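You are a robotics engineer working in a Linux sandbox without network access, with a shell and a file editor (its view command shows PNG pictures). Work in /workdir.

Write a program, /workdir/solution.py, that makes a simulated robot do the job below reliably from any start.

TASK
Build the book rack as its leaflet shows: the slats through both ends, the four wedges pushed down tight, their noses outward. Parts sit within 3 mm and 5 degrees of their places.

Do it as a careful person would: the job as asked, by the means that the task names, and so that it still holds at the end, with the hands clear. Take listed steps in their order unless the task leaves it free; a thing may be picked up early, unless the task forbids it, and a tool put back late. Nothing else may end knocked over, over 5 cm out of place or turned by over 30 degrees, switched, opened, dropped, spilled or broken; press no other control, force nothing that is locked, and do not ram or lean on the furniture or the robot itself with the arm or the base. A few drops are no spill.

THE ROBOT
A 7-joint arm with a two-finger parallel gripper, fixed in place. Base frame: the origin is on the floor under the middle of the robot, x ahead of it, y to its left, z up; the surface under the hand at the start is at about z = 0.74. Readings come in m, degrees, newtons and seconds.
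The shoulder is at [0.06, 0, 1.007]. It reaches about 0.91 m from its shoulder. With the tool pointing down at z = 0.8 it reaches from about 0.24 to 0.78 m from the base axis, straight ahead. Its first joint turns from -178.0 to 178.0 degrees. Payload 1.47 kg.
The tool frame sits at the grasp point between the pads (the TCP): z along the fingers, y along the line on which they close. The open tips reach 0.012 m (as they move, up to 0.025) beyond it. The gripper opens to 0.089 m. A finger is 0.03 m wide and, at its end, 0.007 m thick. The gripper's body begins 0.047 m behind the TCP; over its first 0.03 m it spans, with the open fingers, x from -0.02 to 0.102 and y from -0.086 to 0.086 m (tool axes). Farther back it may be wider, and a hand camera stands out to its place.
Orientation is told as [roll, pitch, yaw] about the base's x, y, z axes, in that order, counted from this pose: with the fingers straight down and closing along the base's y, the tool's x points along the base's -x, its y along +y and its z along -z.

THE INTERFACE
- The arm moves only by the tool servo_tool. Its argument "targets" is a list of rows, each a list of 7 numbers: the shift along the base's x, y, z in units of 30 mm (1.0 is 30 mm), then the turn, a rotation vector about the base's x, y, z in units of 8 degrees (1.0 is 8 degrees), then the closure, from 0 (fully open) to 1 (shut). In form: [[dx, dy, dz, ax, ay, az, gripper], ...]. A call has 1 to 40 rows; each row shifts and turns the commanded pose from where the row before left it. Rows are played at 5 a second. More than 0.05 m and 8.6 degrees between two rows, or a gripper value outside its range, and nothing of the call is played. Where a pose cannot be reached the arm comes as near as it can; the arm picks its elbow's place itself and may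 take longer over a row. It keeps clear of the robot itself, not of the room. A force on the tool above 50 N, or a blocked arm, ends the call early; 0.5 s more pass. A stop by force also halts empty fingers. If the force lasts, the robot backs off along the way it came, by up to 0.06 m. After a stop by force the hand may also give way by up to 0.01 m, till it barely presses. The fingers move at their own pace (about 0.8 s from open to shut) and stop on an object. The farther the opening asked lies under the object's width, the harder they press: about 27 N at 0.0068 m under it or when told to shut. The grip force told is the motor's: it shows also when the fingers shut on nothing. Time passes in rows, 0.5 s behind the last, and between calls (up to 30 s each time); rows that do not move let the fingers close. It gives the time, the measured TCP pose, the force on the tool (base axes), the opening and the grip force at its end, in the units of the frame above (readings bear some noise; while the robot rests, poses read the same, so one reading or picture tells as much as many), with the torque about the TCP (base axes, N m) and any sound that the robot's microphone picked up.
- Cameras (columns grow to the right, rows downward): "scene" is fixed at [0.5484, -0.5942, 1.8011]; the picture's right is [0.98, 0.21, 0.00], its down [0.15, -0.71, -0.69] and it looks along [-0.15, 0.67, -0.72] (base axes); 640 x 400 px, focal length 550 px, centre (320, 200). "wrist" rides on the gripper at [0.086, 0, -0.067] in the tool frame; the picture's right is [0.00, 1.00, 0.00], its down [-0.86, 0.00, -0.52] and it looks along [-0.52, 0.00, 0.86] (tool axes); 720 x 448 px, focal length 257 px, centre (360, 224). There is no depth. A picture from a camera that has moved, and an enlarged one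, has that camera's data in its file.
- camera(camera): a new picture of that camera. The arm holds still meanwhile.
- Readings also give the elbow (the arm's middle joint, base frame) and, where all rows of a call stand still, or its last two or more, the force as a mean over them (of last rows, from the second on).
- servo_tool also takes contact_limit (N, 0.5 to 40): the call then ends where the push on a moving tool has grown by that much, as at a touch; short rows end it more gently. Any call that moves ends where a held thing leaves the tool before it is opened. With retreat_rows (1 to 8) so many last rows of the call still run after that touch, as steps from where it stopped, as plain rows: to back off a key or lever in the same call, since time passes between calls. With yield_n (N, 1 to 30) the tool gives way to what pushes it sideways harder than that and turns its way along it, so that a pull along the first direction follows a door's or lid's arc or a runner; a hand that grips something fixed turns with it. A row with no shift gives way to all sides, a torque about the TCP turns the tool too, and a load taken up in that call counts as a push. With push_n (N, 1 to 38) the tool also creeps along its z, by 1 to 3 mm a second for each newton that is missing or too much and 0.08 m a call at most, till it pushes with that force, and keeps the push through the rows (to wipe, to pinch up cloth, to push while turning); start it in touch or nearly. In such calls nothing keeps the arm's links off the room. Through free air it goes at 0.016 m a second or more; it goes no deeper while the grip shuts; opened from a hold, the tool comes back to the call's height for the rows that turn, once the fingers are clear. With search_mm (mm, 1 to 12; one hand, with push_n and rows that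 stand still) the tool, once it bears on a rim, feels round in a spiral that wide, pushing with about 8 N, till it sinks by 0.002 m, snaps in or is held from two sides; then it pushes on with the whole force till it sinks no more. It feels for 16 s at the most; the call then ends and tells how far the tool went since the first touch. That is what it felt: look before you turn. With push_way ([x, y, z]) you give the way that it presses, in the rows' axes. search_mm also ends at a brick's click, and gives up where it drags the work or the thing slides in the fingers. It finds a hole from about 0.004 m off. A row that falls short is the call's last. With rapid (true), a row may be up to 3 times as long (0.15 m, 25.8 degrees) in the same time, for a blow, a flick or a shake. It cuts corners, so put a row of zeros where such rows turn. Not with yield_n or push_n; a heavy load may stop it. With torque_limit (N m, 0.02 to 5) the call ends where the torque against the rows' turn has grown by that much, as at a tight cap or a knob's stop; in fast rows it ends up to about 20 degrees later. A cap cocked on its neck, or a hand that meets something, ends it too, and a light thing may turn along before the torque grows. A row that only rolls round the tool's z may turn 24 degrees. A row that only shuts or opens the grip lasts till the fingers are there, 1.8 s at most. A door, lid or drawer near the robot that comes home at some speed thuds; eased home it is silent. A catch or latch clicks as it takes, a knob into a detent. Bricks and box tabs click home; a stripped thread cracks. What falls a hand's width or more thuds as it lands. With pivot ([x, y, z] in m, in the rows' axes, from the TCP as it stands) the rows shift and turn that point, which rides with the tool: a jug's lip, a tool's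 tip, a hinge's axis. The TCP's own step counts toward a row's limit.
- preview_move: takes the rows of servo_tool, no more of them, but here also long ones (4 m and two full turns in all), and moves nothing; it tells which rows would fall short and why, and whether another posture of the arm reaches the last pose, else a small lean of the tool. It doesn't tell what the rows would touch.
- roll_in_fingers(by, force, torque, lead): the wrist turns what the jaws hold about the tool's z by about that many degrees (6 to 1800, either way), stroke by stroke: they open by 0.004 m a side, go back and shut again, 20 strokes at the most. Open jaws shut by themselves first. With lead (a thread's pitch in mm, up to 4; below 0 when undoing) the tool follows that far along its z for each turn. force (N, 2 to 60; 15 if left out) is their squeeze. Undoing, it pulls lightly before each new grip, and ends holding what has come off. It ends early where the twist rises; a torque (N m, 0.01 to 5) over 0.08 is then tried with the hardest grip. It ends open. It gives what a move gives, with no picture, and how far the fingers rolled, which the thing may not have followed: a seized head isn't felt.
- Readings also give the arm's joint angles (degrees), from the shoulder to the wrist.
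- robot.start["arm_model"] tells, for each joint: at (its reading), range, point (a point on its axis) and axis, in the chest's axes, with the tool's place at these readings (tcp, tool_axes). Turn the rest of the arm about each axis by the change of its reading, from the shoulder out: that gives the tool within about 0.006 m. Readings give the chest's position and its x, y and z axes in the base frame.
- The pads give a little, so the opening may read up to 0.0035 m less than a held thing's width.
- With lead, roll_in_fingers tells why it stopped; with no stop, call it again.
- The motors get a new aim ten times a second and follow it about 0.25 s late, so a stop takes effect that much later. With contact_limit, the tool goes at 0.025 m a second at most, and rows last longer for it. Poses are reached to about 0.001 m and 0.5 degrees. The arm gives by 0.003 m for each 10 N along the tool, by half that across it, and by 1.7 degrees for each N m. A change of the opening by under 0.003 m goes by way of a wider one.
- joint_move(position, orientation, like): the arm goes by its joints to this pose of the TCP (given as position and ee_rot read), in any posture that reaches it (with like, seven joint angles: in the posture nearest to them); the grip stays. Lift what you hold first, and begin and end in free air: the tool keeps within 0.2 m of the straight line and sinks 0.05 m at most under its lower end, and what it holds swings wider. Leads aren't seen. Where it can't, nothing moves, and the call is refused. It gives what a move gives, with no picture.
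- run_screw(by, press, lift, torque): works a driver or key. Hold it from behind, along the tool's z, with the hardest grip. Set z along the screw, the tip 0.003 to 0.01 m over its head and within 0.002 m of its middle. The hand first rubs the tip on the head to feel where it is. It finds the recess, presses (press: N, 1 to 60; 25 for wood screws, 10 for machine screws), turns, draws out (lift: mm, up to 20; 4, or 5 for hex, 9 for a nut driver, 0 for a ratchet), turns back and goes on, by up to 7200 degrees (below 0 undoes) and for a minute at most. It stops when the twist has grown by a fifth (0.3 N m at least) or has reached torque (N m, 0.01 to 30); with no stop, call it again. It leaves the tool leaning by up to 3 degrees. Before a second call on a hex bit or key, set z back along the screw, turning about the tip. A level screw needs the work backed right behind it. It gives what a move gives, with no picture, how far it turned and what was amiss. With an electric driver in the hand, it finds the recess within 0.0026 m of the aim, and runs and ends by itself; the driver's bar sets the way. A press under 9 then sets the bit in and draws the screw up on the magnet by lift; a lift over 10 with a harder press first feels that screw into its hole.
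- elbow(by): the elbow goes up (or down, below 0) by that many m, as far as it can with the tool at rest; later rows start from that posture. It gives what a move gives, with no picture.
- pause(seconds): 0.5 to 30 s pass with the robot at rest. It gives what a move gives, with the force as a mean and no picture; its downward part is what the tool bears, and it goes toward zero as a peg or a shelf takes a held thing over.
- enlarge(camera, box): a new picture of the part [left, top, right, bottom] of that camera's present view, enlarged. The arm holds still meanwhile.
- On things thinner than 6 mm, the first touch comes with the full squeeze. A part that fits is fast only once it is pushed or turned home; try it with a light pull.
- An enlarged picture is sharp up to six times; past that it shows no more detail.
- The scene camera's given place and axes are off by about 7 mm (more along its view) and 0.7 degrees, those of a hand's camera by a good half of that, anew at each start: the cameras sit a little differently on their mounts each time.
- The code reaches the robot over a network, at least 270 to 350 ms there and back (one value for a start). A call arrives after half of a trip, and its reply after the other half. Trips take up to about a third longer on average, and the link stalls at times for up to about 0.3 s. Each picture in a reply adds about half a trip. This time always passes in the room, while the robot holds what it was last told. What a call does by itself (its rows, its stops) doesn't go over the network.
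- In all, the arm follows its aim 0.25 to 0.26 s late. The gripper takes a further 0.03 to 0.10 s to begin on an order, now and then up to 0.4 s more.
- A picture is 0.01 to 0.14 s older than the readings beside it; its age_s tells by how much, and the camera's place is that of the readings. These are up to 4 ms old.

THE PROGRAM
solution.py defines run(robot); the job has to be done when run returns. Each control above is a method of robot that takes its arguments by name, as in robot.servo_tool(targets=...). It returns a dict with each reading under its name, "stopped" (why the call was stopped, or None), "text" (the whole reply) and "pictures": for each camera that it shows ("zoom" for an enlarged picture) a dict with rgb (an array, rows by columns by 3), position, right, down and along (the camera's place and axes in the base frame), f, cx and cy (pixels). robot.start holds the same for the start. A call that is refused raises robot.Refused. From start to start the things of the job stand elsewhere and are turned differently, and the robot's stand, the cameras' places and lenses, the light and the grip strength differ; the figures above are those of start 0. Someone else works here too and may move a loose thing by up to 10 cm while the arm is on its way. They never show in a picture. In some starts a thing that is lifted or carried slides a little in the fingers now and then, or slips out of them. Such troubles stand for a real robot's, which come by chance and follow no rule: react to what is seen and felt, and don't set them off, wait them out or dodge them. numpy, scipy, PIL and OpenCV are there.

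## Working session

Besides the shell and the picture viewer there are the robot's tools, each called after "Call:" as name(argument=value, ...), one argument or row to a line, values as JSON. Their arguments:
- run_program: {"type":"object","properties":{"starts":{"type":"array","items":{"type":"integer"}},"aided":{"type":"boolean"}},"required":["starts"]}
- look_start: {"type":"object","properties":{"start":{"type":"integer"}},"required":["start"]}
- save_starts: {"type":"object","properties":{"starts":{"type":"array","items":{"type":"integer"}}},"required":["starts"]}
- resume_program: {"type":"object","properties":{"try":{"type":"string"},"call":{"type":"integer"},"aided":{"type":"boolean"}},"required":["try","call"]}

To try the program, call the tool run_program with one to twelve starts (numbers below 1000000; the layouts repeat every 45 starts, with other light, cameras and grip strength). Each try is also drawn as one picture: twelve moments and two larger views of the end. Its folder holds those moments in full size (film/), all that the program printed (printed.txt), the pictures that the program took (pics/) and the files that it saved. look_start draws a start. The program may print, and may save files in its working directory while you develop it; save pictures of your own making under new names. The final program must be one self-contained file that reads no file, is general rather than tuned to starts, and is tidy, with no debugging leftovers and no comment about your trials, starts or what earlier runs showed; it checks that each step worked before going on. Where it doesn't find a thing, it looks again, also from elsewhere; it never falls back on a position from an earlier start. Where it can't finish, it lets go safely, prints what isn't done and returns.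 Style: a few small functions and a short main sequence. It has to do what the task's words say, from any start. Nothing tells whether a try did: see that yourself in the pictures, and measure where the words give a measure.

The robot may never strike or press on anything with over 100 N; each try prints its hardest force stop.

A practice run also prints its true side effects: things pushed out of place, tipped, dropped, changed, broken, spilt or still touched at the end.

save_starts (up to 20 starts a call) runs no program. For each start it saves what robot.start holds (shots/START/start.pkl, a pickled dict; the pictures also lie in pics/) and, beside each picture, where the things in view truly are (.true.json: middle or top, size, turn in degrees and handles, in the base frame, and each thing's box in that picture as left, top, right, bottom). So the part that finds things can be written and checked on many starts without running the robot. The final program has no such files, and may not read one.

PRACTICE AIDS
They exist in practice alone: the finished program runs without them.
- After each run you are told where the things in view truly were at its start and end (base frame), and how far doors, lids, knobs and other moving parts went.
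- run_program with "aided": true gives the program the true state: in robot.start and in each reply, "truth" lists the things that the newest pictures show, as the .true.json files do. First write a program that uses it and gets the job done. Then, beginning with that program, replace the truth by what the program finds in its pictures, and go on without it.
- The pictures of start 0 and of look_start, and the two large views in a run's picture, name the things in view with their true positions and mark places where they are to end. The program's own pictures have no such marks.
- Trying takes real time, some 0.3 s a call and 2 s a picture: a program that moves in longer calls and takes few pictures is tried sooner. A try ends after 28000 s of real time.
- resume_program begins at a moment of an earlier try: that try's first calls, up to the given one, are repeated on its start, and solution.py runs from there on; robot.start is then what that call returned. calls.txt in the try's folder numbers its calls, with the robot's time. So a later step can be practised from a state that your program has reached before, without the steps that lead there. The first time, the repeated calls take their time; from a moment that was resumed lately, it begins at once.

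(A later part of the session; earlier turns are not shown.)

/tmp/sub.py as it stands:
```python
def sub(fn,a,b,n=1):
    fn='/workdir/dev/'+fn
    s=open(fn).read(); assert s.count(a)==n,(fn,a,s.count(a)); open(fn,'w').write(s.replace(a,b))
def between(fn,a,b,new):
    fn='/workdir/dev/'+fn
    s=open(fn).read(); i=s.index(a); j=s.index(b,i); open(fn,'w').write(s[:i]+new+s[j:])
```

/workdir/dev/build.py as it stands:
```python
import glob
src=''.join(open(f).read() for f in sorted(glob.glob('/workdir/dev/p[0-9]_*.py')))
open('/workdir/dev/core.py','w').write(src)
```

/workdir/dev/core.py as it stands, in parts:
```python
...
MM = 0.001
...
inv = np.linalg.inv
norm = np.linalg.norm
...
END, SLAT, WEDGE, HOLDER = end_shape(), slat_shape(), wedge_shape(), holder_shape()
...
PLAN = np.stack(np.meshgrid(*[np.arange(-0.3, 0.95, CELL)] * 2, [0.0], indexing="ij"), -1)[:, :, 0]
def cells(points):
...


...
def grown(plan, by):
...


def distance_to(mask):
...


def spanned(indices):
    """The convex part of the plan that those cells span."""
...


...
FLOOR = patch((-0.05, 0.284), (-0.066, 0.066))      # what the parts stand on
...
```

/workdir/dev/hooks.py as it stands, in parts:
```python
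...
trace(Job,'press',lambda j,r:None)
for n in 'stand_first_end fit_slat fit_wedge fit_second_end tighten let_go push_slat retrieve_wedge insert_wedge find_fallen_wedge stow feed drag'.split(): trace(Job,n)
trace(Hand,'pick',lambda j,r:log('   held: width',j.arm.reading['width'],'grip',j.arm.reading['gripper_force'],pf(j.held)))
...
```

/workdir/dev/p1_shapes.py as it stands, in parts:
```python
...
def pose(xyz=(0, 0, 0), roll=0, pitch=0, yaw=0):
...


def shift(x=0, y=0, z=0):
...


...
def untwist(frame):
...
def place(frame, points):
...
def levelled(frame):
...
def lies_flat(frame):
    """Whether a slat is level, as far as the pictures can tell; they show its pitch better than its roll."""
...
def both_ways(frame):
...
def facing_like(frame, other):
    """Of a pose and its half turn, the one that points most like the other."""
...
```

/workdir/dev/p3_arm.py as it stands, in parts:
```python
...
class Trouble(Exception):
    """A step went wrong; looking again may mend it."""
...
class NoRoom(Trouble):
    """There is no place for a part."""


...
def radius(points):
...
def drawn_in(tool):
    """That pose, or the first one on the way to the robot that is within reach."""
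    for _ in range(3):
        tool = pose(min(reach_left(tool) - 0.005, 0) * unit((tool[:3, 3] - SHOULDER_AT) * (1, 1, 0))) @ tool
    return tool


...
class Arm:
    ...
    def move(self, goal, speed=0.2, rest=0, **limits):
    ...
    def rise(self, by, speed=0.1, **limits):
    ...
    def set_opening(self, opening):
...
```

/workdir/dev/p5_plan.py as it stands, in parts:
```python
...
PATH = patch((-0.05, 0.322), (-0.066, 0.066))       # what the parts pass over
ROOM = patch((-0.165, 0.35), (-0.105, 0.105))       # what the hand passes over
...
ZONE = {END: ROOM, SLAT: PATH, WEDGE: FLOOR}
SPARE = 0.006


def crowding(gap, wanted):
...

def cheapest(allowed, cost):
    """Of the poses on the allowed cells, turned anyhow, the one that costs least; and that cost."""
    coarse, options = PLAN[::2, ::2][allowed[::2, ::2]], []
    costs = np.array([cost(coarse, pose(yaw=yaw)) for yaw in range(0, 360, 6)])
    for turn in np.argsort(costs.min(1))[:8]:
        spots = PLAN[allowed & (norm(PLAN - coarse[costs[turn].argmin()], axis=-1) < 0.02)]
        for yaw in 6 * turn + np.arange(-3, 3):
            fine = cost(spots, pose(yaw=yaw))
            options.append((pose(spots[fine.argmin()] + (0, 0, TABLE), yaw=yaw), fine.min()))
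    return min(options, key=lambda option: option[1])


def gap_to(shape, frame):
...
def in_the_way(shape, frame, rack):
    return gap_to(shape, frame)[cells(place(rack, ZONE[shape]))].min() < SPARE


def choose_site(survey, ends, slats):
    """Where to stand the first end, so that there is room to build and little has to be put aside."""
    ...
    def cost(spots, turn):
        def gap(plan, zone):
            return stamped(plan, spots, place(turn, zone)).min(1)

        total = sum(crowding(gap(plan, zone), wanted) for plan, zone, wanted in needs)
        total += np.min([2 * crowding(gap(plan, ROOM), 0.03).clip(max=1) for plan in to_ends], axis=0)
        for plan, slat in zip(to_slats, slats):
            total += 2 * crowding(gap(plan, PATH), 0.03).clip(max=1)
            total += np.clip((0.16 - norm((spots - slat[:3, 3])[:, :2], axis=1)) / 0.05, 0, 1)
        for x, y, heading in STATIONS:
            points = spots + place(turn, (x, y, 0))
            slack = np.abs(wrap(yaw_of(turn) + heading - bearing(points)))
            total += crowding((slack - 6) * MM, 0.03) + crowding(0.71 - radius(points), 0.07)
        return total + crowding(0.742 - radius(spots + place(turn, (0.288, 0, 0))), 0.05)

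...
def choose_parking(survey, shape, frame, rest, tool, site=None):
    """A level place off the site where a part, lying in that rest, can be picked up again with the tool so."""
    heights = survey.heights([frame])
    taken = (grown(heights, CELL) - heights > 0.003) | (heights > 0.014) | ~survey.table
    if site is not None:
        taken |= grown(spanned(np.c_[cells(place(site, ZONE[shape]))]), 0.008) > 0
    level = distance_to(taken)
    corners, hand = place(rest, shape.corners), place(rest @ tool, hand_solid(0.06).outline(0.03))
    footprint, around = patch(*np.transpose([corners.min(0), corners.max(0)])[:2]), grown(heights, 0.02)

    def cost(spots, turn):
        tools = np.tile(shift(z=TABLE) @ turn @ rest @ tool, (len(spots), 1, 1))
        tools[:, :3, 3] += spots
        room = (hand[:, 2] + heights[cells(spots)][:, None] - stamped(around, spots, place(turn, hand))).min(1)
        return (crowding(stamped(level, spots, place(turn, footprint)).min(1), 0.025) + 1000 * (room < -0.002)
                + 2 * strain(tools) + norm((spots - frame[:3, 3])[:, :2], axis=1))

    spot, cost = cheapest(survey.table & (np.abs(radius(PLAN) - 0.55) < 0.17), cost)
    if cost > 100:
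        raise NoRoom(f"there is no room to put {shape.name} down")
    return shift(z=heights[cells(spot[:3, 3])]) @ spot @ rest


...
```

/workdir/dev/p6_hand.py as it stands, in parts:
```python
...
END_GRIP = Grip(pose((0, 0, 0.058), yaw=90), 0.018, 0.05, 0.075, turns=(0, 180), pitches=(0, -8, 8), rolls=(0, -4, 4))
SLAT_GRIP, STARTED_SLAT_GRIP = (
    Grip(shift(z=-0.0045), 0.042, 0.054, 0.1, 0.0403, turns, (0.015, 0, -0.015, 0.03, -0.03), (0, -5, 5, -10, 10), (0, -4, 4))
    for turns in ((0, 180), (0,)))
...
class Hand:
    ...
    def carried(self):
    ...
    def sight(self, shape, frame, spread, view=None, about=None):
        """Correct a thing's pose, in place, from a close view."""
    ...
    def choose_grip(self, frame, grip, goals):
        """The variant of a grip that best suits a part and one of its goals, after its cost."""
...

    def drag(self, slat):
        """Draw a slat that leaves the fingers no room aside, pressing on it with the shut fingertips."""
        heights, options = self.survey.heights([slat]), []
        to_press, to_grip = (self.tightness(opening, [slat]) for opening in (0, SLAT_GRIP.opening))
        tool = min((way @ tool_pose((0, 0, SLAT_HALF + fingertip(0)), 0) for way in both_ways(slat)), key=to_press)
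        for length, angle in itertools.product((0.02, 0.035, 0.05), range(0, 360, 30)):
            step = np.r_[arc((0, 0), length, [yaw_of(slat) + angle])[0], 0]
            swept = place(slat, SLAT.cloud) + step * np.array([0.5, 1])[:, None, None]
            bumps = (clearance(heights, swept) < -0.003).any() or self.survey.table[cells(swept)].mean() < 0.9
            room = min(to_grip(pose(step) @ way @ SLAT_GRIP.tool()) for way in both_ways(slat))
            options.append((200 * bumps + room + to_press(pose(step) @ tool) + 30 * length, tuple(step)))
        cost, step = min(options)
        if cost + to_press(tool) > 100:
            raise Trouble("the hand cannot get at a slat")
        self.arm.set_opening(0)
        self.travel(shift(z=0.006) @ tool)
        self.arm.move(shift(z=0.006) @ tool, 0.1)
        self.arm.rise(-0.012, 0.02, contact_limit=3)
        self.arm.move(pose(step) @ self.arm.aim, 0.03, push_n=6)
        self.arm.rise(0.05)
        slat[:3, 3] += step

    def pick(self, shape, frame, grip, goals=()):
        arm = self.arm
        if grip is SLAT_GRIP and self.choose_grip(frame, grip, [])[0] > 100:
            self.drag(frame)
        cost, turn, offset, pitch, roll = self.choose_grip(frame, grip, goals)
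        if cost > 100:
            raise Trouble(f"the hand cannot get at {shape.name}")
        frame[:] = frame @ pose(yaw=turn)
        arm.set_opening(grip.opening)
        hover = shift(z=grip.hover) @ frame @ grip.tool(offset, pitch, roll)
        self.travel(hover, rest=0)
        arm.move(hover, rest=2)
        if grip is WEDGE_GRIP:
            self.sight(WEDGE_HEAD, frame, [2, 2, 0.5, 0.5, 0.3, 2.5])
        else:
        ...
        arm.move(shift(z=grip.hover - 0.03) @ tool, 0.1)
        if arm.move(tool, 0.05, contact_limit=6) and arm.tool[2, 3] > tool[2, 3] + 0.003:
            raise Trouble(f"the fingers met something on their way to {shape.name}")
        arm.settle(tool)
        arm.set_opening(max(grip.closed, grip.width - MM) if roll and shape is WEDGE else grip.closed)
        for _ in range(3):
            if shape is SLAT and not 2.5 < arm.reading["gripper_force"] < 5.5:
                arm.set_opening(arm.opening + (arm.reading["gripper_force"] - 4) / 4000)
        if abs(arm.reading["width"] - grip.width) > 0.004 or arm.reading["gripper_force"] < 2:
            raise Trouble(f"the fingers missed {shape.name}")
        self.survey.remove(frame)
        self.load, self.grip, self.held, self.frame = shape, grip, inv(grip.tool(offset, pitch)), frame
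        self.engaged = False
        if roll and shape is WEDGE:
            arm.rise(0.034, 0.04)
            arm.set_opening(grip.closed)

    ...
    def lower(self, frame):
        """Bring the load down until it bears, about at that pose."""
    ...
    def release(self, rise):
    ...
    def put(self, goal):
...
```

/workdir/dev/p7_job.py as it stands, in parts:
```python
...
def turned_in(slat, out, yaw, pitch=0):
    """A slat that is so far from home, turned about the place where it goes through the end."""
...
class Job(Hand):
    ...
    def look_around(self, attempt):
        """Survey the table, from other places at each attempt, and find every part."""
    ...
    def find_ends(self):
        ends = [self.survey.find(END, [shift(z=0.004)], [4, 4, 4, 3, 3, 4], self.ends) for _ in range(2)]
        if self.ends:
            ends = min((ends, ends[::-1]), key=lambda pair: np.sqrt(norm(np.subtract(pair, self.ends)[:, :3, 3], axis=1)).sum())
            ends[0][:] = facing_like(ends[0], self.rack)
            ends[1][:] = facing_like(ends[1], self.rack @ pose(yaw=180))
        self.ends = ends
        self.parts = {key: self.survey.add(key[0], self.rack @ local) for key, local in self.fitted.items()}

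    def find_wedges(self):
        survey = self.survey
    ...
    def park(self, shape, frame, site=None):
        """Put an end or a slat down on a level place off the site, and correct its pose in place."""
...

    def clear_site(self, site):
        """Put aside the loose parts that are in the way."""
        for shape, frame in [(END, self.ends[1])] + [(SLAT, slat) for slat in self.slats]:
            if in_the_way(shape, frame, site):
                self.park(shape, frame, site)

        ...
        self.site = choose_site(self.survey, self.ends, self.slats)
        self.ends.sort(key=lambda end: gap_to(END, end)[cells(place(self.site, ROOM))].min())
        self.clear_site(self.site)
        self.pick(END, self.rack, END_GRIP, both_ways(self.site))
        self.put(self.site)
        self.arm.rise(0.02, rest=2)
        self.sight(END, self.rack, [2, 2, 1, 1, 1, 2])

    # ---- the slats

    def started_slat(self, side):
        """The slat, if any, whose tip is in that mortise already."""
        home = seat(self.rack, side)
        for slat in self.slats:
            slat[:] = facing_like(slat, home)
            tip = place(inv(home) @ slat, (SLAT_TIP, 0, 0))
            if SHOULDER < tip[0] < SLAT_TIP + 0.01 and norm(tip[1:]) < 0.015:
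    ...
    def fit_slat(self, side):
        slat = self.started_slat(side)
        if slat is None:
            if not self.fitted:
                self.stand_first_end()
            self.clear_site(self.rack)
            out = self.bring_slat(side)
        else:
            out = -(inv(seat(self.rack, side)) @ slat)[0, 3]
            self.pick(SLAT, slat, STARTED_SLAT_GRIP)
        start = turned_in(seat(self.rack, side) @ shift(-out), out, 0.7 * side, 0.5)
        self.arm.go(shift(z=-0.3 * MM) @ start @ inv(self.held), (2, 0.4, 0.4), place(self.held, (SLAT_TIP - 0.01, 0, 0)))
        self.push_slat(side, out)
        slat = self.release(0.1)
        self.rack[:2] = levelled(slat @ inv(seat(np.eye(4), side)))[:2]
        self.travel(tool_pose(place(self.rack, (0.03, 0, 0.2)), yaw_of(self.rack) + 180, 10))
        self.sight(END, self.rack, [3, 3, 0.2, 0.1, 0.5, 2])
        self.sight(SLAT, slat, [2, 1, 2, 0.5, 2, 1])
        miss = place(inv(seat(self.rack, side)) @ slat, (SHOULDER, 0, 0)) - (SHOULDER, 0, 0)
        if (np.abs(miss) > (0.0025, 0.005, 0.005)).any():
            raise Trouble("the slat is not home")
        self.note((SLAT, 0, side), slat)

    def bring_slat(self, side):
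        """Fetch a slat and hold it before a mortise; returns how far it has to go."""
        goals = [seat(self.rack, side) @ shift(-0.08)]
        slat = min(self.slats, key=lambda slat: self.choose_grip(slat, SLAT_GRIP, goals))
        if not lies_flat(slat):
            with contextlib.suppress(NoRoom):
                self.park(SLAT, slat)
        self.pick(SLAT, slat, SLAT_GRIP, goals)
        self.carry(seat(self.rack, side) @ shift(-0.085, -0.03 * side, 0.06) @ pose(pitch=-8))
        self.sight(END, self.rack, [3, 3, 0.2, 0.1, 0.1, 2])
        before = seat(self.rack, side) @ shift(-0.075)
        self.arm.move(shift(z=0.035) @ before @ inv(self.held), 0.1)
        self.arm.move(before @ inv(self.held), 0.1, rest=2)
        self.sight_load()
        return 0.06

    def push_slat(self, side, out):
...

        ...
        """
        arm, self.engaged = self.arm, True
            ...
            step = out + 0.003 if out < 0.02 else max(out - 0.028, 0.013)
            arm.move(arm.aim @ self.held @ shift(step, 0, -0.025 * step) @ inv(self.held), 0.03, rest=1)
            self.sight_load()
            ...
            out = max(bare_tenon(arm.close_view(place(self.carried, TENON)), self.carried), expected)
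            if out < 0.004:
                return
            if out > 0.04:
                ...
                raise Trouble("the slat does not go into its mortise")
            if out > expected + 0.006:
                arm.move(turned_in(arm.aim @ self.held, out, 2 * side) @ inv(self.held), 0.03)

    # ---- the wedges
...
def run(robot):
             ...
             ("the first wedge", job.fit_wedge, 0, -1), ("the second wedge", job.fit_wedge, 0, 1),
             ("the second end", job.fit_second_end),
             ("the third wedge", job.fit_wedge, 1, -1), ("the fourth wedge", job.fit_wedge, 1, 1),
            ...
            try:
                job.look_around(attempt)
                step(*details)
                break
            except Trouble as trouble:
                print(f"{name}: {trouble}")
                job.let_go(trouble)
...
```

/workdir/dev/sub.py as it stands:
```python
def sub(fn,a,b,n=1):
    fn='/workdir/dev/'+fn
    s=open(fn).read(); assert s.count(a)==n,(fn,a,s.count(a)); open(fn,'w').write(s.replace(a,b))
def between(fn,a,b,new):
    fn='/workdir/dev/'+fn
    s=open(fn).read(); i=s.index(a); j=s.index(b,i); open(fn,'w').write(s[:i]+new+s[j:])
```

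View /tmp/m.png

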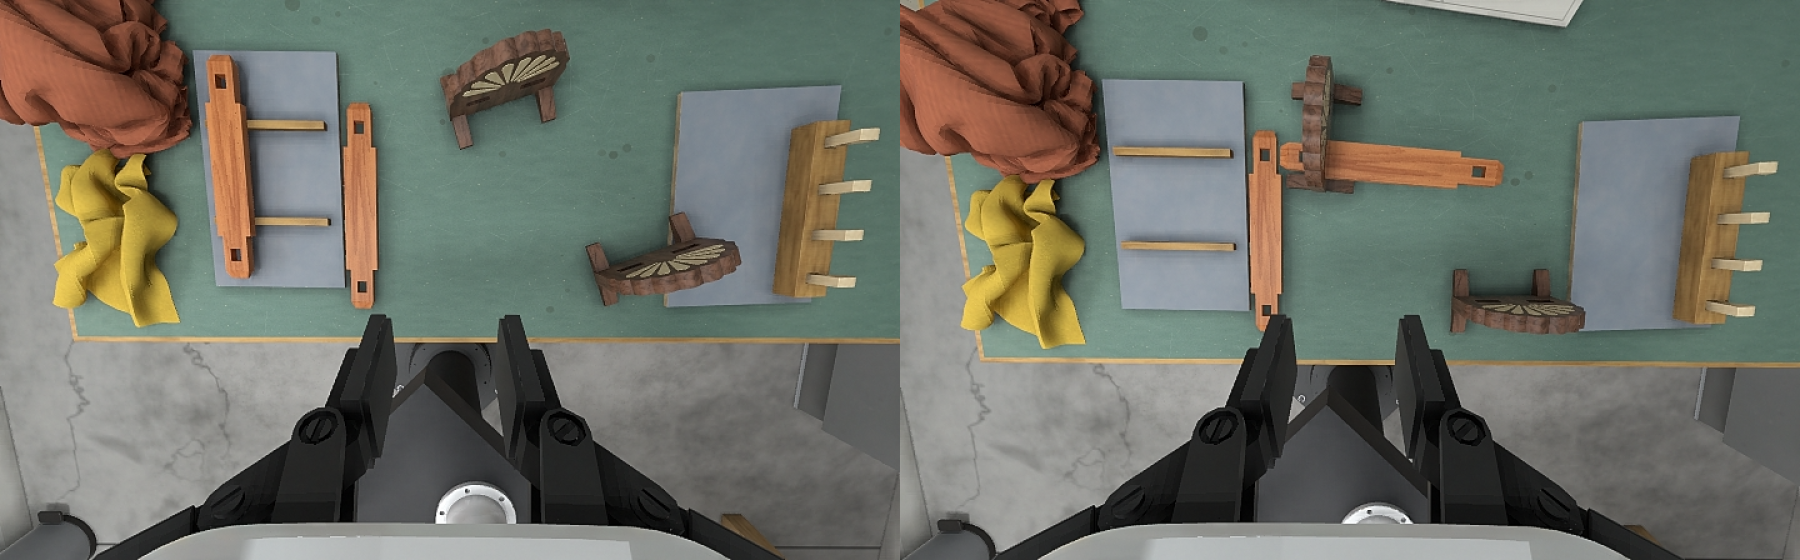

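```bash
cd /workdir/dev
python3 - <<'E'
from sub import *
between('p6_hand.py','''        for _ in range(3):
            if shape is SLAT and not 2.5''','''        if abs(arm.reading["width"] - grip.width)''','''        for wider in np.array([0.4, 0.8, 0]) * MM:
            if shape is SLAT and not 2.3 < arm.reading["gripper_force"] < 6.5:
                arm.set_opening(grip.closed + wider)
''')
between('p7_job.py','    def clear_site(','    # ---- the slats','''    def clear_site(self, site, slats):
        """Put aside the second end and those slats where they are in the way."""
        for shape, frame in [(END, self.ends[1])] + [(SLAT, slat) for slat in slats]:
            if in_the_way(shape, frame, site):
                self.park(shape, frame, site)

    def on_site(self, slack):
        """Whether the first end stands within so many mm, and half as many degrees, of its site."""
        return self.site is not None and (np.abs(untwist(inv(self.site) @ self.rack)) < slack * np.repeat([MM, 0.5], 3)).all()

    def stand_first_end(self):
        if self.on_site(6):
            return
        for slat in self.slats:
            with contextlib.suppress(NoRoom):
                self.free(slat)
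        self.site = choose_site(self.survey, self.ends, self.slats)
        self.ends.sort(key=lambda end: gap_to(END, end)[cells(place(self.site, ROOM))].min())
        self.clear_site(self.site, self.slats)
        self.pick(END, self.rack, END_GRIP, both_ways(self.site))
        self.put(self.site)
        self.arm.rise(0.02, rest=2)
        self.sight(END, self.rack, [2, 2, 1, 1, 1, 2])

    def straighten_rack(self):
        """Bring the rack back to its site where it has been pushed far from it."""
        if not self.on_site(12):
            self.pick(END, self.rack, END_GRIP)
            self.engaged = True
            self.arm.rise(0.005, 0.03)
            self.lower(facing_like(self.site, self.rack))
            self.release(END_GRIP.hover)[:] = facing_like(self.rack, self.site)

''')
sub('p7_job.py','''            self.clear_site(self.rack, self.rack)
''' if False else '''            self.clear_site(self.rack)
''','')
sub('p7_job.py','''        slat = min(self.slats, key=lambda slat: self.choose_grip(slat, SLAT_GRIP, goals))
        if not lies_flat(slat):
            with contextlib.suppress(NoRoom):
                self.park(SLAT, slat)
''','''        slat, *rest = sorted(self.slats, key=lambda slat: gap_to(SLAT, slat)[cells(place(self.rack, PATH))].min()
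                             + (self.choose_grip(slat, SLAT_GRIP, goals)[0] > 100))
        self.clear_site(self.rack, [])
        with contextlib.suppress(NoRoom):
            self.clear_site(self.rack, rest)
            if not lies_flat(slat):
                self.park(SLAT, slat)
''')
sub('p7_job.py','out, 0.7 * side, 0.5)','out, 0.6 * side, 0.8)')
sub('p7_job.py','shift(step, 0, -0.025 * step)','shift(step, 0, -0.015 * step)')
sub('p7_job.py','            if out < 0.004:\n','            if out < 0.003:\n')
sub('p7_job.py','''            if out > expected + 0.006:
                arm.move(turned_in(arm.aim @ self.held, out, 2 * side) @ inv(self.held), 0.03)
''','''            jammed, droop = out > expected + 0.006, np.degrees(self.carried[2, 0])
            if jammed or droop > 0.5:
                arm.move(turned_in(arm.aim @ self.held, out, 1.8 * side * jammed, droop + 0.4) @ inv(self.held), 0.03)
''')
sub('p7_job.py','''            ends[1][:] = facing_like(ends[1], self.rack @ pose(yaw=180))
''','''            ends[1][:] = facing_like(ends[1], self.rack @ pose(yaw=180))
        for end in ends:
            if end[2, 2] > np.cos(np.radians(1.5)):
                end[:] = levelled(end)
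''')
sub('p7_job.py','''self.sight(END, self.rack, [3, 3, 0.2, 0.1, 0.5, 2])''','''self.sight(END, self.rack, [3, 3, 0.2, 0.1, 0.1, 2])''')
sub('p7_job.py','''             ("the second end", job.fit_second_end),''','''             ("room for the second end", job.straighten_rack), ("the second end", job.fit_second_end),''')
sub('p6_hand.py','''    def drag(self, slat):
        """Draw a slat that leaves the fingers no room aside, pressing on it with the shut fingertips."""
''','''    def free(self, slat):
        """Where a slat leaves the fingers no room, draw it aside, pressing on it with the shut fingertips."""
        if self.choose_grip(slat, SLAT_GRIP, [])[0] < 100:
            return
''')
sub('p6_hand.py','raise Trouble("the hand cannot get at a slat")','raise NoRoom("the hand cannot get at a slat")')
sub('p6_hand.py','''        if grip is SLAT_GRIP and self.choose_grip(frame, grip, [])[0] > 100:
            self.drag(frame)
''','''        if grip is SLAT_GRIP:
            self.free(frame)
''')
sub('p6_hand.py','raise Trouble(f"the hand cannot get at {shape.name}")','raise NoRoom(f"the hand cannot get at {shape.name}")')
sub('p3_arm.py','"""There is no place for a part."""','"""There is no room for a part or for the hand."""')
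sub('p5_plan.py','''    return gap_to(shape, frame)[cells(place(rack, ZONE[shape]))].min() < SPARE
''','''    return gap_to(shape, frame)[cells(place(rack, ZONE[shape]))].min() < SPARE or norm((frame - rack)[:2, 3]) < ELBOW_ROOM
''')
sub('p5_plan.py','SPARE = 0.006\n','SPARE = 0.006\nELBOW_ROOM = 0.12       # from the first end to the middle of a part that is yet to be picked up\n')
sub('p5_plan.py','''    if site is not None:
        taken |= grown(spanned(np.c_[cells(place(site, ZONE[shape]))]), 0.008) > 0
    level = distance_to(taken)
''','''    allowed = survey.table & (np.abs(radius(PLAN) - 0.55) < 0.17)
    if site is not None:
        taken |= grown(spanned(np.c_[cells(place(site, ZONE[shape]))]), 0.008) > 0
        allowed &= norm((PLAN - site[:3, 3])[..., :2], axis=-1) > ELBOW_ROOM + 0.01
    level = distance_to(taken)
''')
sub('p5_plan.py','cheapest(survey.table & (np.abs(radius(PLAN) - 0.55) < 0.17), cost)','cheapest(allowed, cost)')
sub('p5_plan.py','total += np.clip((0.16 - norm(','total += np.clip((ELBOW_ROOM + 0.05 - norm(')
sub('hooks.py',"stow feed drag'","stow feed free straighten_rack'")
E
python3 build.py; sed -n '/def fit_slat/,/# ---- the wedges/p' p7_job.py
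```

```text
    def fit_slat(self, side):
        slat = self.started_slat(side)
        if slat is None:
            if not self.fitted:
                self.stand_first_end()
            out = self.bring_slat(side)
        else:
            out = -(inv(seat(self.rack, side)) @ slat)[0, 3]
            self.pick(SLAT, slat, STARTED_SLAT_GRIP)
        start = turned_in(seat(self.rack, side) @ shift(-out), out, 0.6 * side, 0.8)
        self.arm.go(shift(z=-0.3 * MM) @ start @ inv(self.held), (2, 0.4, 0.4), place(self.held, (SLAT_TIP - 0.01, 0, 0)))
        self.push_slat(side, out)
        slat = self.release(0.1)
        self.rack[:2] = levelled(slat @ inv(seat(np.eye(4), side)))[:2]
        self.travel(tool_pose(place(self.rack, (0.03, 0, 0.2)), yaw_of(self.rack) + 180, 10))
        self.sight(END, self.rack, [3, 3, 0.2, 0.1, 0.1, 2])
        self.sight(SLAT, slat, [2, 1, 2, 0.5, 2, 1])
        miss = place(inv(seat(self.rack, side)) @ slat, (SHOULDER, 0, 0)) - (SHOULDER, 0, 0)
        if (np.abs(miss) > (0.0025, 0.005, 0.005)).any():
            raise Trouble("the slat is not home")
        self.note((SLAT, 0, side), slat)

    def bring_slat(self, side):
        """Fetch a slat and hold it before a mortise; returns how far it has to go."""
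        goals = [seat(self.rack, side) @ shift(-0.08)]
        slat, *rest = sorted(self.slats, key=lambda slat: gap_to(SLAT, slat)[cells(place(self.rack, PATH))].min()
                             + (self.choose_grip(slat, SLAT_GRIP, goals)[0] > 100))
        self.clear_site(self.rack, [])
        with contextlib.suppress(NoRoom):
            self.clear_site(self.rack, rest)
            if not lies_flat(slat):
                self.park(SLAT, slat)
        self.pick(SLAT, slat, SLAT_GRIP, goals)
        self.carry(seat(self.rack, side) @ shift(-0.085, -0.03 * side, 0.06) @ pose(pitch=-8))
        self.sight(END, self.rack, [3, 3, 0.2, 0.1, 0.1, 2])
        before = seat(self.rack, side) @ shift(-0.075)
        self.arm.move(shift(z=0.035) @ before @ inv(self.held), 0.1)
        self.arm.move(before @ inv(self.held), 0.1, rest=2)
        self.sight_load()
        return 0.06

    def push_slat(self, side, out):
        """Push the lightly held slat home by stages, sinking a little so that it bears on the end and does not lift it.

        A slat that jams turns the end, and comes free by turning along.
        """
        arm, self.engaged = self.arm, True
        for _ in range(6):
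            step = out + 0.003 if out < 0.02 else max(out - 0.028, 0.013)
            arm.move(arm.aim @ self.held @ shift(step, 0, -0.015 * step) @ inv(self.held), 0.03, rest=1)
            self.sight_load()
            expected = out - step
            out = max(bare_tenon(arm.close_view(place(self.carried, TENON)), self.carried), expected)
            if out < 0.003:
                return
            if out > 0.04:
                arm.move(arm.aim @ self.held @ shift(-0.03) @ inv(self.held), 0.03)
                self.engaged = False
                raise Trouble("the slat does not go into its mortise")
            jammed, droop = out > expected + 0.006, np.degrees(self.carried[2, 0])
            if jammed or droop > 0.5:
                arm.move(turned_in(arm.aim @ self.held, out, 1.8 * side * jammed, droop + 0.4) @ inv(self.held), 0.03)

    # ---- the wedges
```

```bash
cd /workdir/dev; python3 - <<'E'
from sub import *
between('p7_job.py','    def on_site(','        for slat in self.slats:\n            with','''    def drift(self):
        """How far the rack, once built on the first end as it stands, would be from its site."""
        return norm(place(self.rack - self.site, FLOOR), axis=1).max()

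    def stand_first_end(self):
        if self.site is not None and self.drift() < 0.012:
            return
''')
between('p7_job.py','    def straighten_rack(','    # ---- the slats','''    def straighten_rack(self):
        """Move the unfinished rack back to its site where it has been pushed far from it; tells whether it did."""
        loose = [(END, self.ends[1])] + [(SLAT, slat) for slat in self.slats]
        if not self.fitted or self.drift() < 0.025 or any(in_the_way(*part, rack) for part in loose
                                                          for rack in (self.rack, self.site)):
            return False
        self.pick(END, self.rack, END_GRIP)
        self.engaged = True
        self.arm.rise(0.005, 0.03)
        self.lower(facing_like(self.site, self.rack))
        self.release(END_GRIP.hover)
        return True

''')
sub('p7_job.py','''             ("room for the second end", job.straighten_rack), ("the second end", job.fit_second_end),''','''             ("the second end", job.fit_second_end),''')
sub('p7_job.py','''                job.look_around(attempt)
''','''                job.look_around(attempt)
                with contextlib.suppress(NoRoom):
                    if job.straighten_rack():
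                        job.look_around(attempt)
''')
sub('p7_job.py','''            ends[0][:] = facing_like(ends[0], self.rack)
            ends[1][:] = facing_like(ends[1], self.rack @ pose(yaw=180))
''','''        if self.site is not None:
            ends[0][:], ends[1][:] = (facing_like(end, way) for end, way in zip(ends, both_ways(self.site)))
''')
E
python3 build.py; sed -n '/def find_ends/,/def find_wedges/p' p7_job.py
```

```text
    def find_ends(self):
        ends = [self.survey.find(END, [shift(z=0.004)], [4, 4, 4, 3, 3, 4], self.ends) for _ in range(2)]
        if self.ends:
            ends = min((ends, ends[::-1]), key=lambda pair: np.sqrt(norm(np.subtract(pair, self.ends)[:, :3, 3], axis=1)).sum())
        if self.site is not None:
            ends[0][:], ends[1][:] = (facing_like(end, way) for end, way in zip(ends, both_ways(self.site)))
        for end in ends:
            if end[2, 2] > np.cos(np.radians(1.5)):
                end[:] = levelled(end)
        self.ends = ends
        self.parts = {key: self.survey.add(key[0], self.rack @ local) for key, local in self.fitted.items()}

    def find_wedges(self):
```

Call:
run_program(
  starts=[1,3,4,5,6,7,8,10,11,12,13,15],
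)

```text
start 1: the program ran to its end; ended at 297 s after 156 calls; force stops 0; side effects: none; picture: runs/038_start1/film.png
truly, at the start (base frame, m): rack end middle [0.177, 0.428, 0.802], turned -74.0 degrees; rack end middle [0.4, 0.445, 0.802], turned -39.0 degrees; slat middle [0.064, 0.661, 0.767], turned 48.0 degrees; slat middle [0.127, 0.604, 0.767], turned 48.0 degrees; wedge middle [0.508, 0.146, 0.782], turned -56.0 degrees; wedge middle [0.553, 0.177, 0.782], turned -56.0 degrees; wedge middle [0.599, 0.207, 0.782], turned -56.0 degrees; wedge middle [0.645, 0.238, 0.782], turned -56.0 degrees; slat board middle [0.096, 0.633, 0.75], turned -42.0 degrees
truly, at the end (base frame, m): rack end middle [0.177, 0.428, 0.802], turned -74.0 degrees; rack end middle [0.476, 0.421, 0.802], turned -46.0 degrees; slat middle [0.391, 0.464, 0.783], turned 133.0 degrees; slat middle [0.438, 0.508, 0.783], turned 134.0 degrees; wedge middle [0.508, 0.146, 0.782], turned -56.0 degrees; wedge middle [0.553, 0.177, 0.782], turned -56.0 degrees; wedge middle [0.599, 0.207, 0.782], turned -56.0 degrees; wedge middle [0.645, 0.238, 0.782], turned -56.0 degrees; wedge board middle [0.553, 0.258, 0.759], turned -56.0 degrees

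start 3: the program ran to its end; ended at 298 s after 166 calls; force stops 0; side effects: none; picture: runs/038_start3/film.png
truly, at the start (base frame, m): rack end middle [0.384, 0.406, 0.802], turned -109.0 degrees; rack end middle [0.647, 0.273, 0.807], turned 176.0 degrees; slat middle [0.237, 0.629, 0.767], turned 47.0 degrees; slat middle [0.299, 0.572, 0.767], turned 47.0 degrees; wedge middle [0.643, 0.042, 0.782], turned -49.0 degrees; wedge middle [0.684, 0.078, 0.782], turned -49.0 degrees; wedge middle [0.726, 0.114, 0.782], turned -49.0 degrees; wedge middle [0.767, 0.15, 0.782], turned -49.0 degrees; slat board middle [0.268, 0.601, 0.75], turned -43.0 degrees
truly, at the end (base frame, m): rack end middle [0.466, 0.261, 0.802], turned -88.0 degrees; rack end middle [0.647, 0.273, 0.807], turned 176.0 degrees; slat middle [0.433, 0.349, 0.783], turned 90.0 degrees; slat middle [0.494, 0.351, 0.783], turned 93.0 degrees; wedge middle [0.643, 0.042, 0.782], turned -49.0 degrees; wedge middle [0.684, 0.078, 0.782], turned -49.0 degrees; wedge middle [0.726, 0.114, 0.782], turned -49.0 degrees; wedge middle [0.767, 0.15, 0.782], turned -49.0 degrees

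start 4: the program ran to its end; ended at 417 s after 223 calls; force stops 0; side effects: none; picture: runs/038_start4/film.png
truly, at the start (base frame, m): rack end middle [0.33, 0.548, 0.802], turned -175.0 degrees; rack end middle [0.334, 0.311, 0.802], turned -130.0 degrees; slat middle [0.078, 0.66, 0.767], turned 51.0 degrees; slat middle [0.144, 0.607, 0.767], turned 51.0 degrees; wedge middle [0.516, 0.028, 0.782], turned -29.0 degrees; wedge middle [0.542, 0.076, 0.782], turned -29.0 degrees; wedge middle [0.569, 0.124, 0.782], turned -29.0 degrees; wedge middle [0.596, 0.172, 0.782], turned -29.0 degrees; wedge board middle [0.505, 0.148, 0.759], turned -29.0 degrees; book rack leaflet middle [0.514, 0.662, 0.873], turned -41.0 degrees
truly, at the end (base frame, m): rack end middle [0.48, 0.427, 0.802], turned 143.0 degrees; rack end middle [0.334, 0.311, 0.802], turned -130.0 degrees; slat middle [0.389, 0.454, 0.783], turned -37.0 degrees; slat middle [0.428, 0.506, 0.783], turned 143.0 degrees; wedge middle [0.516, 0.028, 0.782], turned -29.0 degrees; wedge middle [0.542, 0.076, 0.782], turned -29.0 degrees; wedge middle [0.569, 0.124, 0.782], turned -29.0 degrees; wedge middle [0.596, 0.172, 0.782], turned -29.0 degrees; wedge board middle [0.505, 0.148, 0.759], turned -29.0 degrees

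start 5: the program ran to its end; ended at 302 s after 157 calls; force stops 0; side effects: none; picture: runs/038_start5/film.png
truly, at the start (base frame, m): rack end middle [0.332, 0.45, 0.802], turned -64.0 degrees; rack end middle [0.426, 0.254, 0.802], turned -95.0 degrees; slat middle [0.179, 0.6, 0.767], turned 45.0 degrees; slat middle [0.239, 0.541, 0.767], turned 45.0 degrees; wedge middle [0.64, 0.057, 0.782], turned -50.0 degrees; wedge middle [0.682, 0.092, 0.782], turned -50.0 degrees; wedge middle [0.724, 0.127, 0.782], turned -50.0 degrees; wedge middle [0.766, 0.163, 0.782], turned -50.0 degrees; wedge board middle [0.673, 0.173, 0.759], turned -50.0 degrees
truly, at the end (base frame, m): rack end middle [0.399, 0.503, 0.802], turned -33.0 degrees; rack end middle [0.426, 0.254, 0.802], turned -95.0 degrees; slat middle [0.491, 0.481, 0.783], turned -34.0 degrees; slat middle [0.457, 0.428, 0.783], turned -32.0 degrees; wedge middle [0.64, 0.057, 0.782], turned -50.0 degrees; wedge middle [0.682, 0.092, 0.782], turned -50.0 degrees; wedge middle [0.724, 0.127, 0.782], turned -50.0 degrees; wedge middle [0.766, 0.163, 0.782], turned -50.0 degrees; slat board middle [0.209, 0.57, 0.75], turned -45.0 degrees

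start 6: the program ran to its end; ended at 329 s after 180 calls; force stops 0; side effects: none; picture: runs/038_start6/film.png
truly, at the start (base frame, m): rack end middle [0.188, 0.514, 0.802], turned 100.0 degrees; rack end middle [0.34, 0.422, 0.802], turned 123.0 degrees; slat middle [0.077, 0.749, 0.767], turned 46.0 degrees; slat middle [0.286, 0.688, 0.752], turned 127.0 degrees; wedge middle [0.523, 0.2, 0.782], turned -57.0 degrees; wedge middle [0.569, 0.23, 0.782], turned -57.0 degrees; wedge middle [0.615, 0.26, 0.782], turned -57.0 degrees; wedge middle [0.661, 0.29, 0.782], turned -57.0 degrees; wedge board middle [0.57, 0.311, 0.759], turned -57.0 degrees
truly, at the end (base frame, m): rack end middle [0.188, 0.514, 0.802], turned 100.0 degrees; rack end middle [0.3, 0.358, 0.802], turned -148.0 degrees; slat middle [0.359, 0.433, 0.783], turned 31.0 degrees; slat middle [0.393, 0.377, 0.783], turned 32.0 degrees; wedge middle [0.523, 0.2, 0.782], turned -57.0 degrees; wedge middle [0.569, 0.23, 0.782], turned -57.0 degrees; wedge middle [0.615, 0.26, 0.782], turned -57.0 degrees; wedge middle [0.661, 0.29, 0.782], turned -57.0 degrees; wedge board middle [0.57, 0.311, 0.759], turned -57.0 degrees

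start 7: the program ran to its end; ended at 374 s after 197 calls; force stops 0; side effects: none; picture: runs/038_start7/film.png
truly, at the start (base frame, m): rack end middle [0.511, 0.421, 0.802], turned 62.0 degrees; rack end middle [0.502, 0.133, 0.807], turned -114.0 degrees; slat middle [0.205, 0.593, 0.767], turned 44.0 degrees; slat middle [0.283, 0.449, 0.746], turned -136.0 degrees; wedge middle [0.638, -0.028, 0.782], turned -43.0 degrees; wedge middle [0.676, 0.012, 0.782], turned -43.0 degrees; wedge middle [0.713, 0.053, 0.782], turned -43.0 degrees; wedge middle [0.751, 0.093, 0.782], turned -43.0 degrees
truly, at the end (base frame, m): rack end middle [0.457, 0.462, 0.802], turned 137.0 degrees; rack end middle [0.502, 0.133, 0.807], turned -114.0 degrees; slat middle [0.544, 0.424, 0.783], turned -44.0 degrees; slat middle [0.5, 0.378, 0.783], turned 138.0 degrees; wedge middle [0.638, -0.028, 0.782], turned -43.0 degrees; wedge middle [0.676, 0.012, 0.782], turned -43.0 degrees; wedge middle [0.713, 0.053, 0.782], turned -43.0 degrees; wedge middle [0.751, 0.093, 0.782], turned -43.0 degrees; slat board middle [0.234, 0.563, 0.75], turned -46.0 degrees
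finding the parts: an end is not where it was

start 8: the program ran to its end; ended at 297 s after 156 calls; force stops 0; side effects: none; picture: runs/038_start8/film.png
truly, at the start (base frame, m): rack end middle [0.386, 0.427, 0.802], turned -52.0 degrees; rack end middle [0.518, 0.191, 0.811], turned 119.0 degrees; slat middle [0.228, 0.619, 0.767], turned 41.0 degrees; slat middle [0.283, 0.556, 0.767], turned 41.0 degrees; wedge middle [0.602, 0.111, 0.782], turned -44.0 degrees; wedge middle [0.64, 0.15, 0.782], turned -44.0 degrees; wedge middle [0.679, 0.189, 0.782], turned -44.0 degrees; wedge middle [0.717, 0.229, 0.782], turned -44.0 degrees; slat board middle [0.256, 0.588, 0.75], turned -49.0 degrees
truly, at the end (base frame, m): rack end middle [0.303, 0.37, 0.802], turned 16.0 degrees; rack end middle [0.518, 0.191, 0.811], turned 119.0 degrees; slat middle [0.379, 0.426, 0.783], turned 16.0 degrees; slat middle [0.397, 0.364, 0.783], turned 17.0 degrees; wedge middle [0.602, 0.111, 0.782], turned -44.0 degrees; wedge middle [0.64, 0.15, 0.782], turned -44.0 degrees; wedge middle [0.679, 0.189, 0.782], turned -44.0 degrees; wedge middle [0.717, 0.229, 0.782], turned -44.0 degrees; slat board middle [0.256, 0.588, 0.75], turned -49.0 degrees

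start 10: the program ran to its end; ended at 295 s after 161 calls; force stops 0; side effects: none; picture: runs/038_start10/film.png
truly, at the start (base frame, m): rack end middle [0.386, 0.392, 0.802], turned -146.0 degrees; rack end middle [0.525, 0.254, 0.807], turned -69.0 degrees; slat middle [0.201, 0.665, 0.767], turned 64.0 degrees; slat middle [0.276, 0.627, 0.767], turned 64.0 degrees; wedge middle [0.619, 0.175, 0.782], turned -48.0 degrees; wedge middle [0.659, 0.213, 0.782], turned -48.0 degrees; wedge middle [0.7, 0.25, 0.782], turned -48.0 degrees; wedge middle [0.74, 0.287, 0.782], turned -48.0 degrees; slat board middle [0.239, 0.646, 0.75], turned -26.0 degrees
truly, at the end (base frame, m): rack end middle [0.317, 0.423, 0.802], turned -169.0 degrees; rack end middle [0.525, 0.254, 0.807], turned -69.0 degrees; slat middle [0.399, 0.471, 0.783], turned 10.0 degrees; slat middle [0.411, 0.407, 0.783], turned 11.0 degrees; wedge middle [0.619, 0.175, 0.782], turned -48.0 degrees; wedge middle [0.659, 0.213, 0.782], turned -48.0 degrees; wedge middle [0.7, 0.25, 0.782], turned -48.0 degrees; wedge middle [0.74, 0.287, 0.782], turned -48.0 degrees

start 11: the program ran to its end; ended at 363 s after 199 calls; force stops 0; side effects: none; picture: runs/038_start11/film.png
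truly, at the start (base frame, m): rack end middle [0.357, 0.375, 0.802], turned -159.0 degrees; rack end middle [0.435, 0.126, 0.811], turned 24.0 degrees; slat middle [0.068, 0.64, 0.767], turned 51.0 degrees; slat middle [0.134, 0.587, 0.767], turned 51.0 degrees; wedge middle [0.524, 0.064, 0.782], turned -47.0 degrees; wedge middle [0.564, 0.102, 0.782], turned -47.0 degrees; wedge middle [0.605, 0.139, 0.782], turned -47.0 degrees; wedge middle [0.645, 0.177, 0.782], turned -47.0 degrees; slat board middle [0.101, 0.614, 0.75], turned -39.0 degrees; duster middle [-0.115, 0.732, 0.758], its own corners [[-0.116, 0.819, 0.741], [-0.004, 0.764, 0.753], [-0.161, 0.6, 0.741], [-0.22, 0.778, 0.741]], 34% lying open
truly, at the end (base frame, m): rack end middle [0.432, 0.356, 0.802], turned 165.0 degrees; rack end middle [0.435, 0.126, 0.811], turned 24.0 degrees; slat middle [0.336, 0.346, 0.783], turned -14.0 degrees; slat middle [0.353, 0.409, 0.783], turned 166.0 degrees; wedge middle [0.524, 0.064, 0.782], turned -47.0 degrees; wedge middle [0.564, 0.102, 0.782], turned -47.0 degrees; wedge middle [0.605, 0.139, 0.782], turned -47.0 degrees; wedge middle [0.645, 0.177, 0.782], turned -47.0 degrees; wedge board middle [0.551, 0.182, 0.759], turned -47.0 degrees

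start 12: the program ran to its end; ended at 346 s after 180 calls; force stops 0; side effects: none; picture: runs/038_start12/film.png
truly, at the start (base frame, m): rack end middle [0.332, 0.421, 0.802], turned 170.0 degrees; rack end middle [0.454, 0.219, 0.811], turned 129.0 degrees; slat middle [0.104, 0.626, 0.767], turned 24.0 degrees; slat middle [0.091, 0.388, 0.751], turned 134.0 degrees; wedge middle [0.482, 0.067, 0.782], turned -50.0 degrees; wedge middle [0.525, 0.102, 0.782], turned -50.0 degrees; wedge middle [0.567, 0.137, 0.782], turned -50.0 degrees; wedge middle [0.609, 0.172, 0.782], turned -50.0 degrees; wedge board middle [0.516, 0.183, 0.759], turned -50.0 degrees
truly, at the end (base frame, m): rack end middle [0.25, 0.326, 0.802], turned -152.0 degrees; rack end middle [0.454, 0.219, 0.811], turned 129.0 degrees; slat middle [0.313, 0.396, 0.783], turned 28.0 degrees; slat middle [0.344, 0.341, 0.783], turned -151.0 degrees; wedge middle [0.482, 0.067, 0.782], turned -50.0 degrees; wedge middle [0.525, 0.102, 0.782], turned -50.0 degrees; wedge middle [0.567, 0.137, 0.782], turned -50.0 degrees; wedge middle [0.609, 0.172, 0.782], turned -50.0 degrees; wedge board middle [0.516, 0.183, 0.759], turned -50.0 degrees

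start 13: the program ran to its end; ended at 390 s after 200 calls; force stops 0; side effects: none; picture: runs/038_start13/film.png
truly, at the start (base frame, m): rack end middle [0.324, 0.29, 0.802], turned 50.0 degrees; rack end middle [0.551, 0.197, 0.807], turned -147.0 degrees; slat middle [0.241, 0.528, 0.755], turned 143.0 degrees; slat middle [0.37, 0.559, 0.752], turned 134.0 degrees; wedge middle [0.648, 0.018, 0.782], turned -35.0 degrees; wedge middle [0.68, 0.063, 0.782], turned -35.0 degrees; wedge middle [0.712, 0.108, 0.782], turned -35.0 degrees; wedge middle [0.743, 0.153, 0.782], turned -35.0 degrees; wedge board middle [0.651, 0.139, 0.759], turned -35.0 degrees
truly, at the end (base frame, m): rack end middle [0.328, 0.33, 0.802], turned 18.0 degrees; rack end middle [0.551, 0.197, 0.807], turned -147.0 degrees; slat middle [0.403, 0.389, 0.783], turned -162.0 degrees; slat middle [0.423, 0.327, 0.783], turned 18.0 degrees; wedge middle [0.648, 0.018, 0.782], turned -35.0 degrees; wedge middle [0.68, 0.063, 0.782], turned -35.0 degrees; wedge middle [0.712, 0.108, 0.782], turned -35.0 degrees; wedge middle [0.743, 0.153, 0.782], turned -35.0 degrees; slat board middle [0.183, 0.553, 0.75], turned -37.0 degrees
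finding the parts: an end is not where it was

start 15: the program ran to its end; ended at 338 s after 175 calls; force stops 0; side effects: none; picture: runs/038_start15/film.png
truly, at the start (base frame, m): rack end middle [0.415, 0.313, 0.802], turned -22.0 degrees; rack end middle [0.49, 0.104, 0.811], turned 173.0 degrees; slat middle [0.08, 0.602, 0.767], turned 45.0 degrees; slat middle [0.235, 0.54, 0.753], turned -101.0 degrees; wedge middle [0.568, 0.037, 0.782], turned -37.0 degrees; wedge middle [0.601, 0.081, 0.782], turned -37.0 degrees; wedge middle [0.634, 0.125, 0.782], turned -37.0 degrees; wedge middle [0.668, 0.168, 0.782], turned -37.0 degrees; wedge board middle [0.575, 0.158, 0.759], turned -37.0 degrees
truly, at the end (base frame, m): rack end middle [0.327, 0.25, 0.802], turned -96.0 degrees; rack end middle [0.49, 0.104, 0.811], turned 173.0 degrees; slat middle [0.305, 0.342, 0.783], turned 83.0 degrees; slat middle [0.368, 0.335, 0.783], turned -95.0 degrees; wedge middle [0.568, 0.037, 0.782], turned -37.0 degrees; wedge middle [0.601, 0.081, 0.782], turned -37.0 degrees; wedge middle [0.634, 0.125, 0.782], turned -37.0 degrees; wedge middle [0.668, 0.168, 0.782], turned -37.0 degrees
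```

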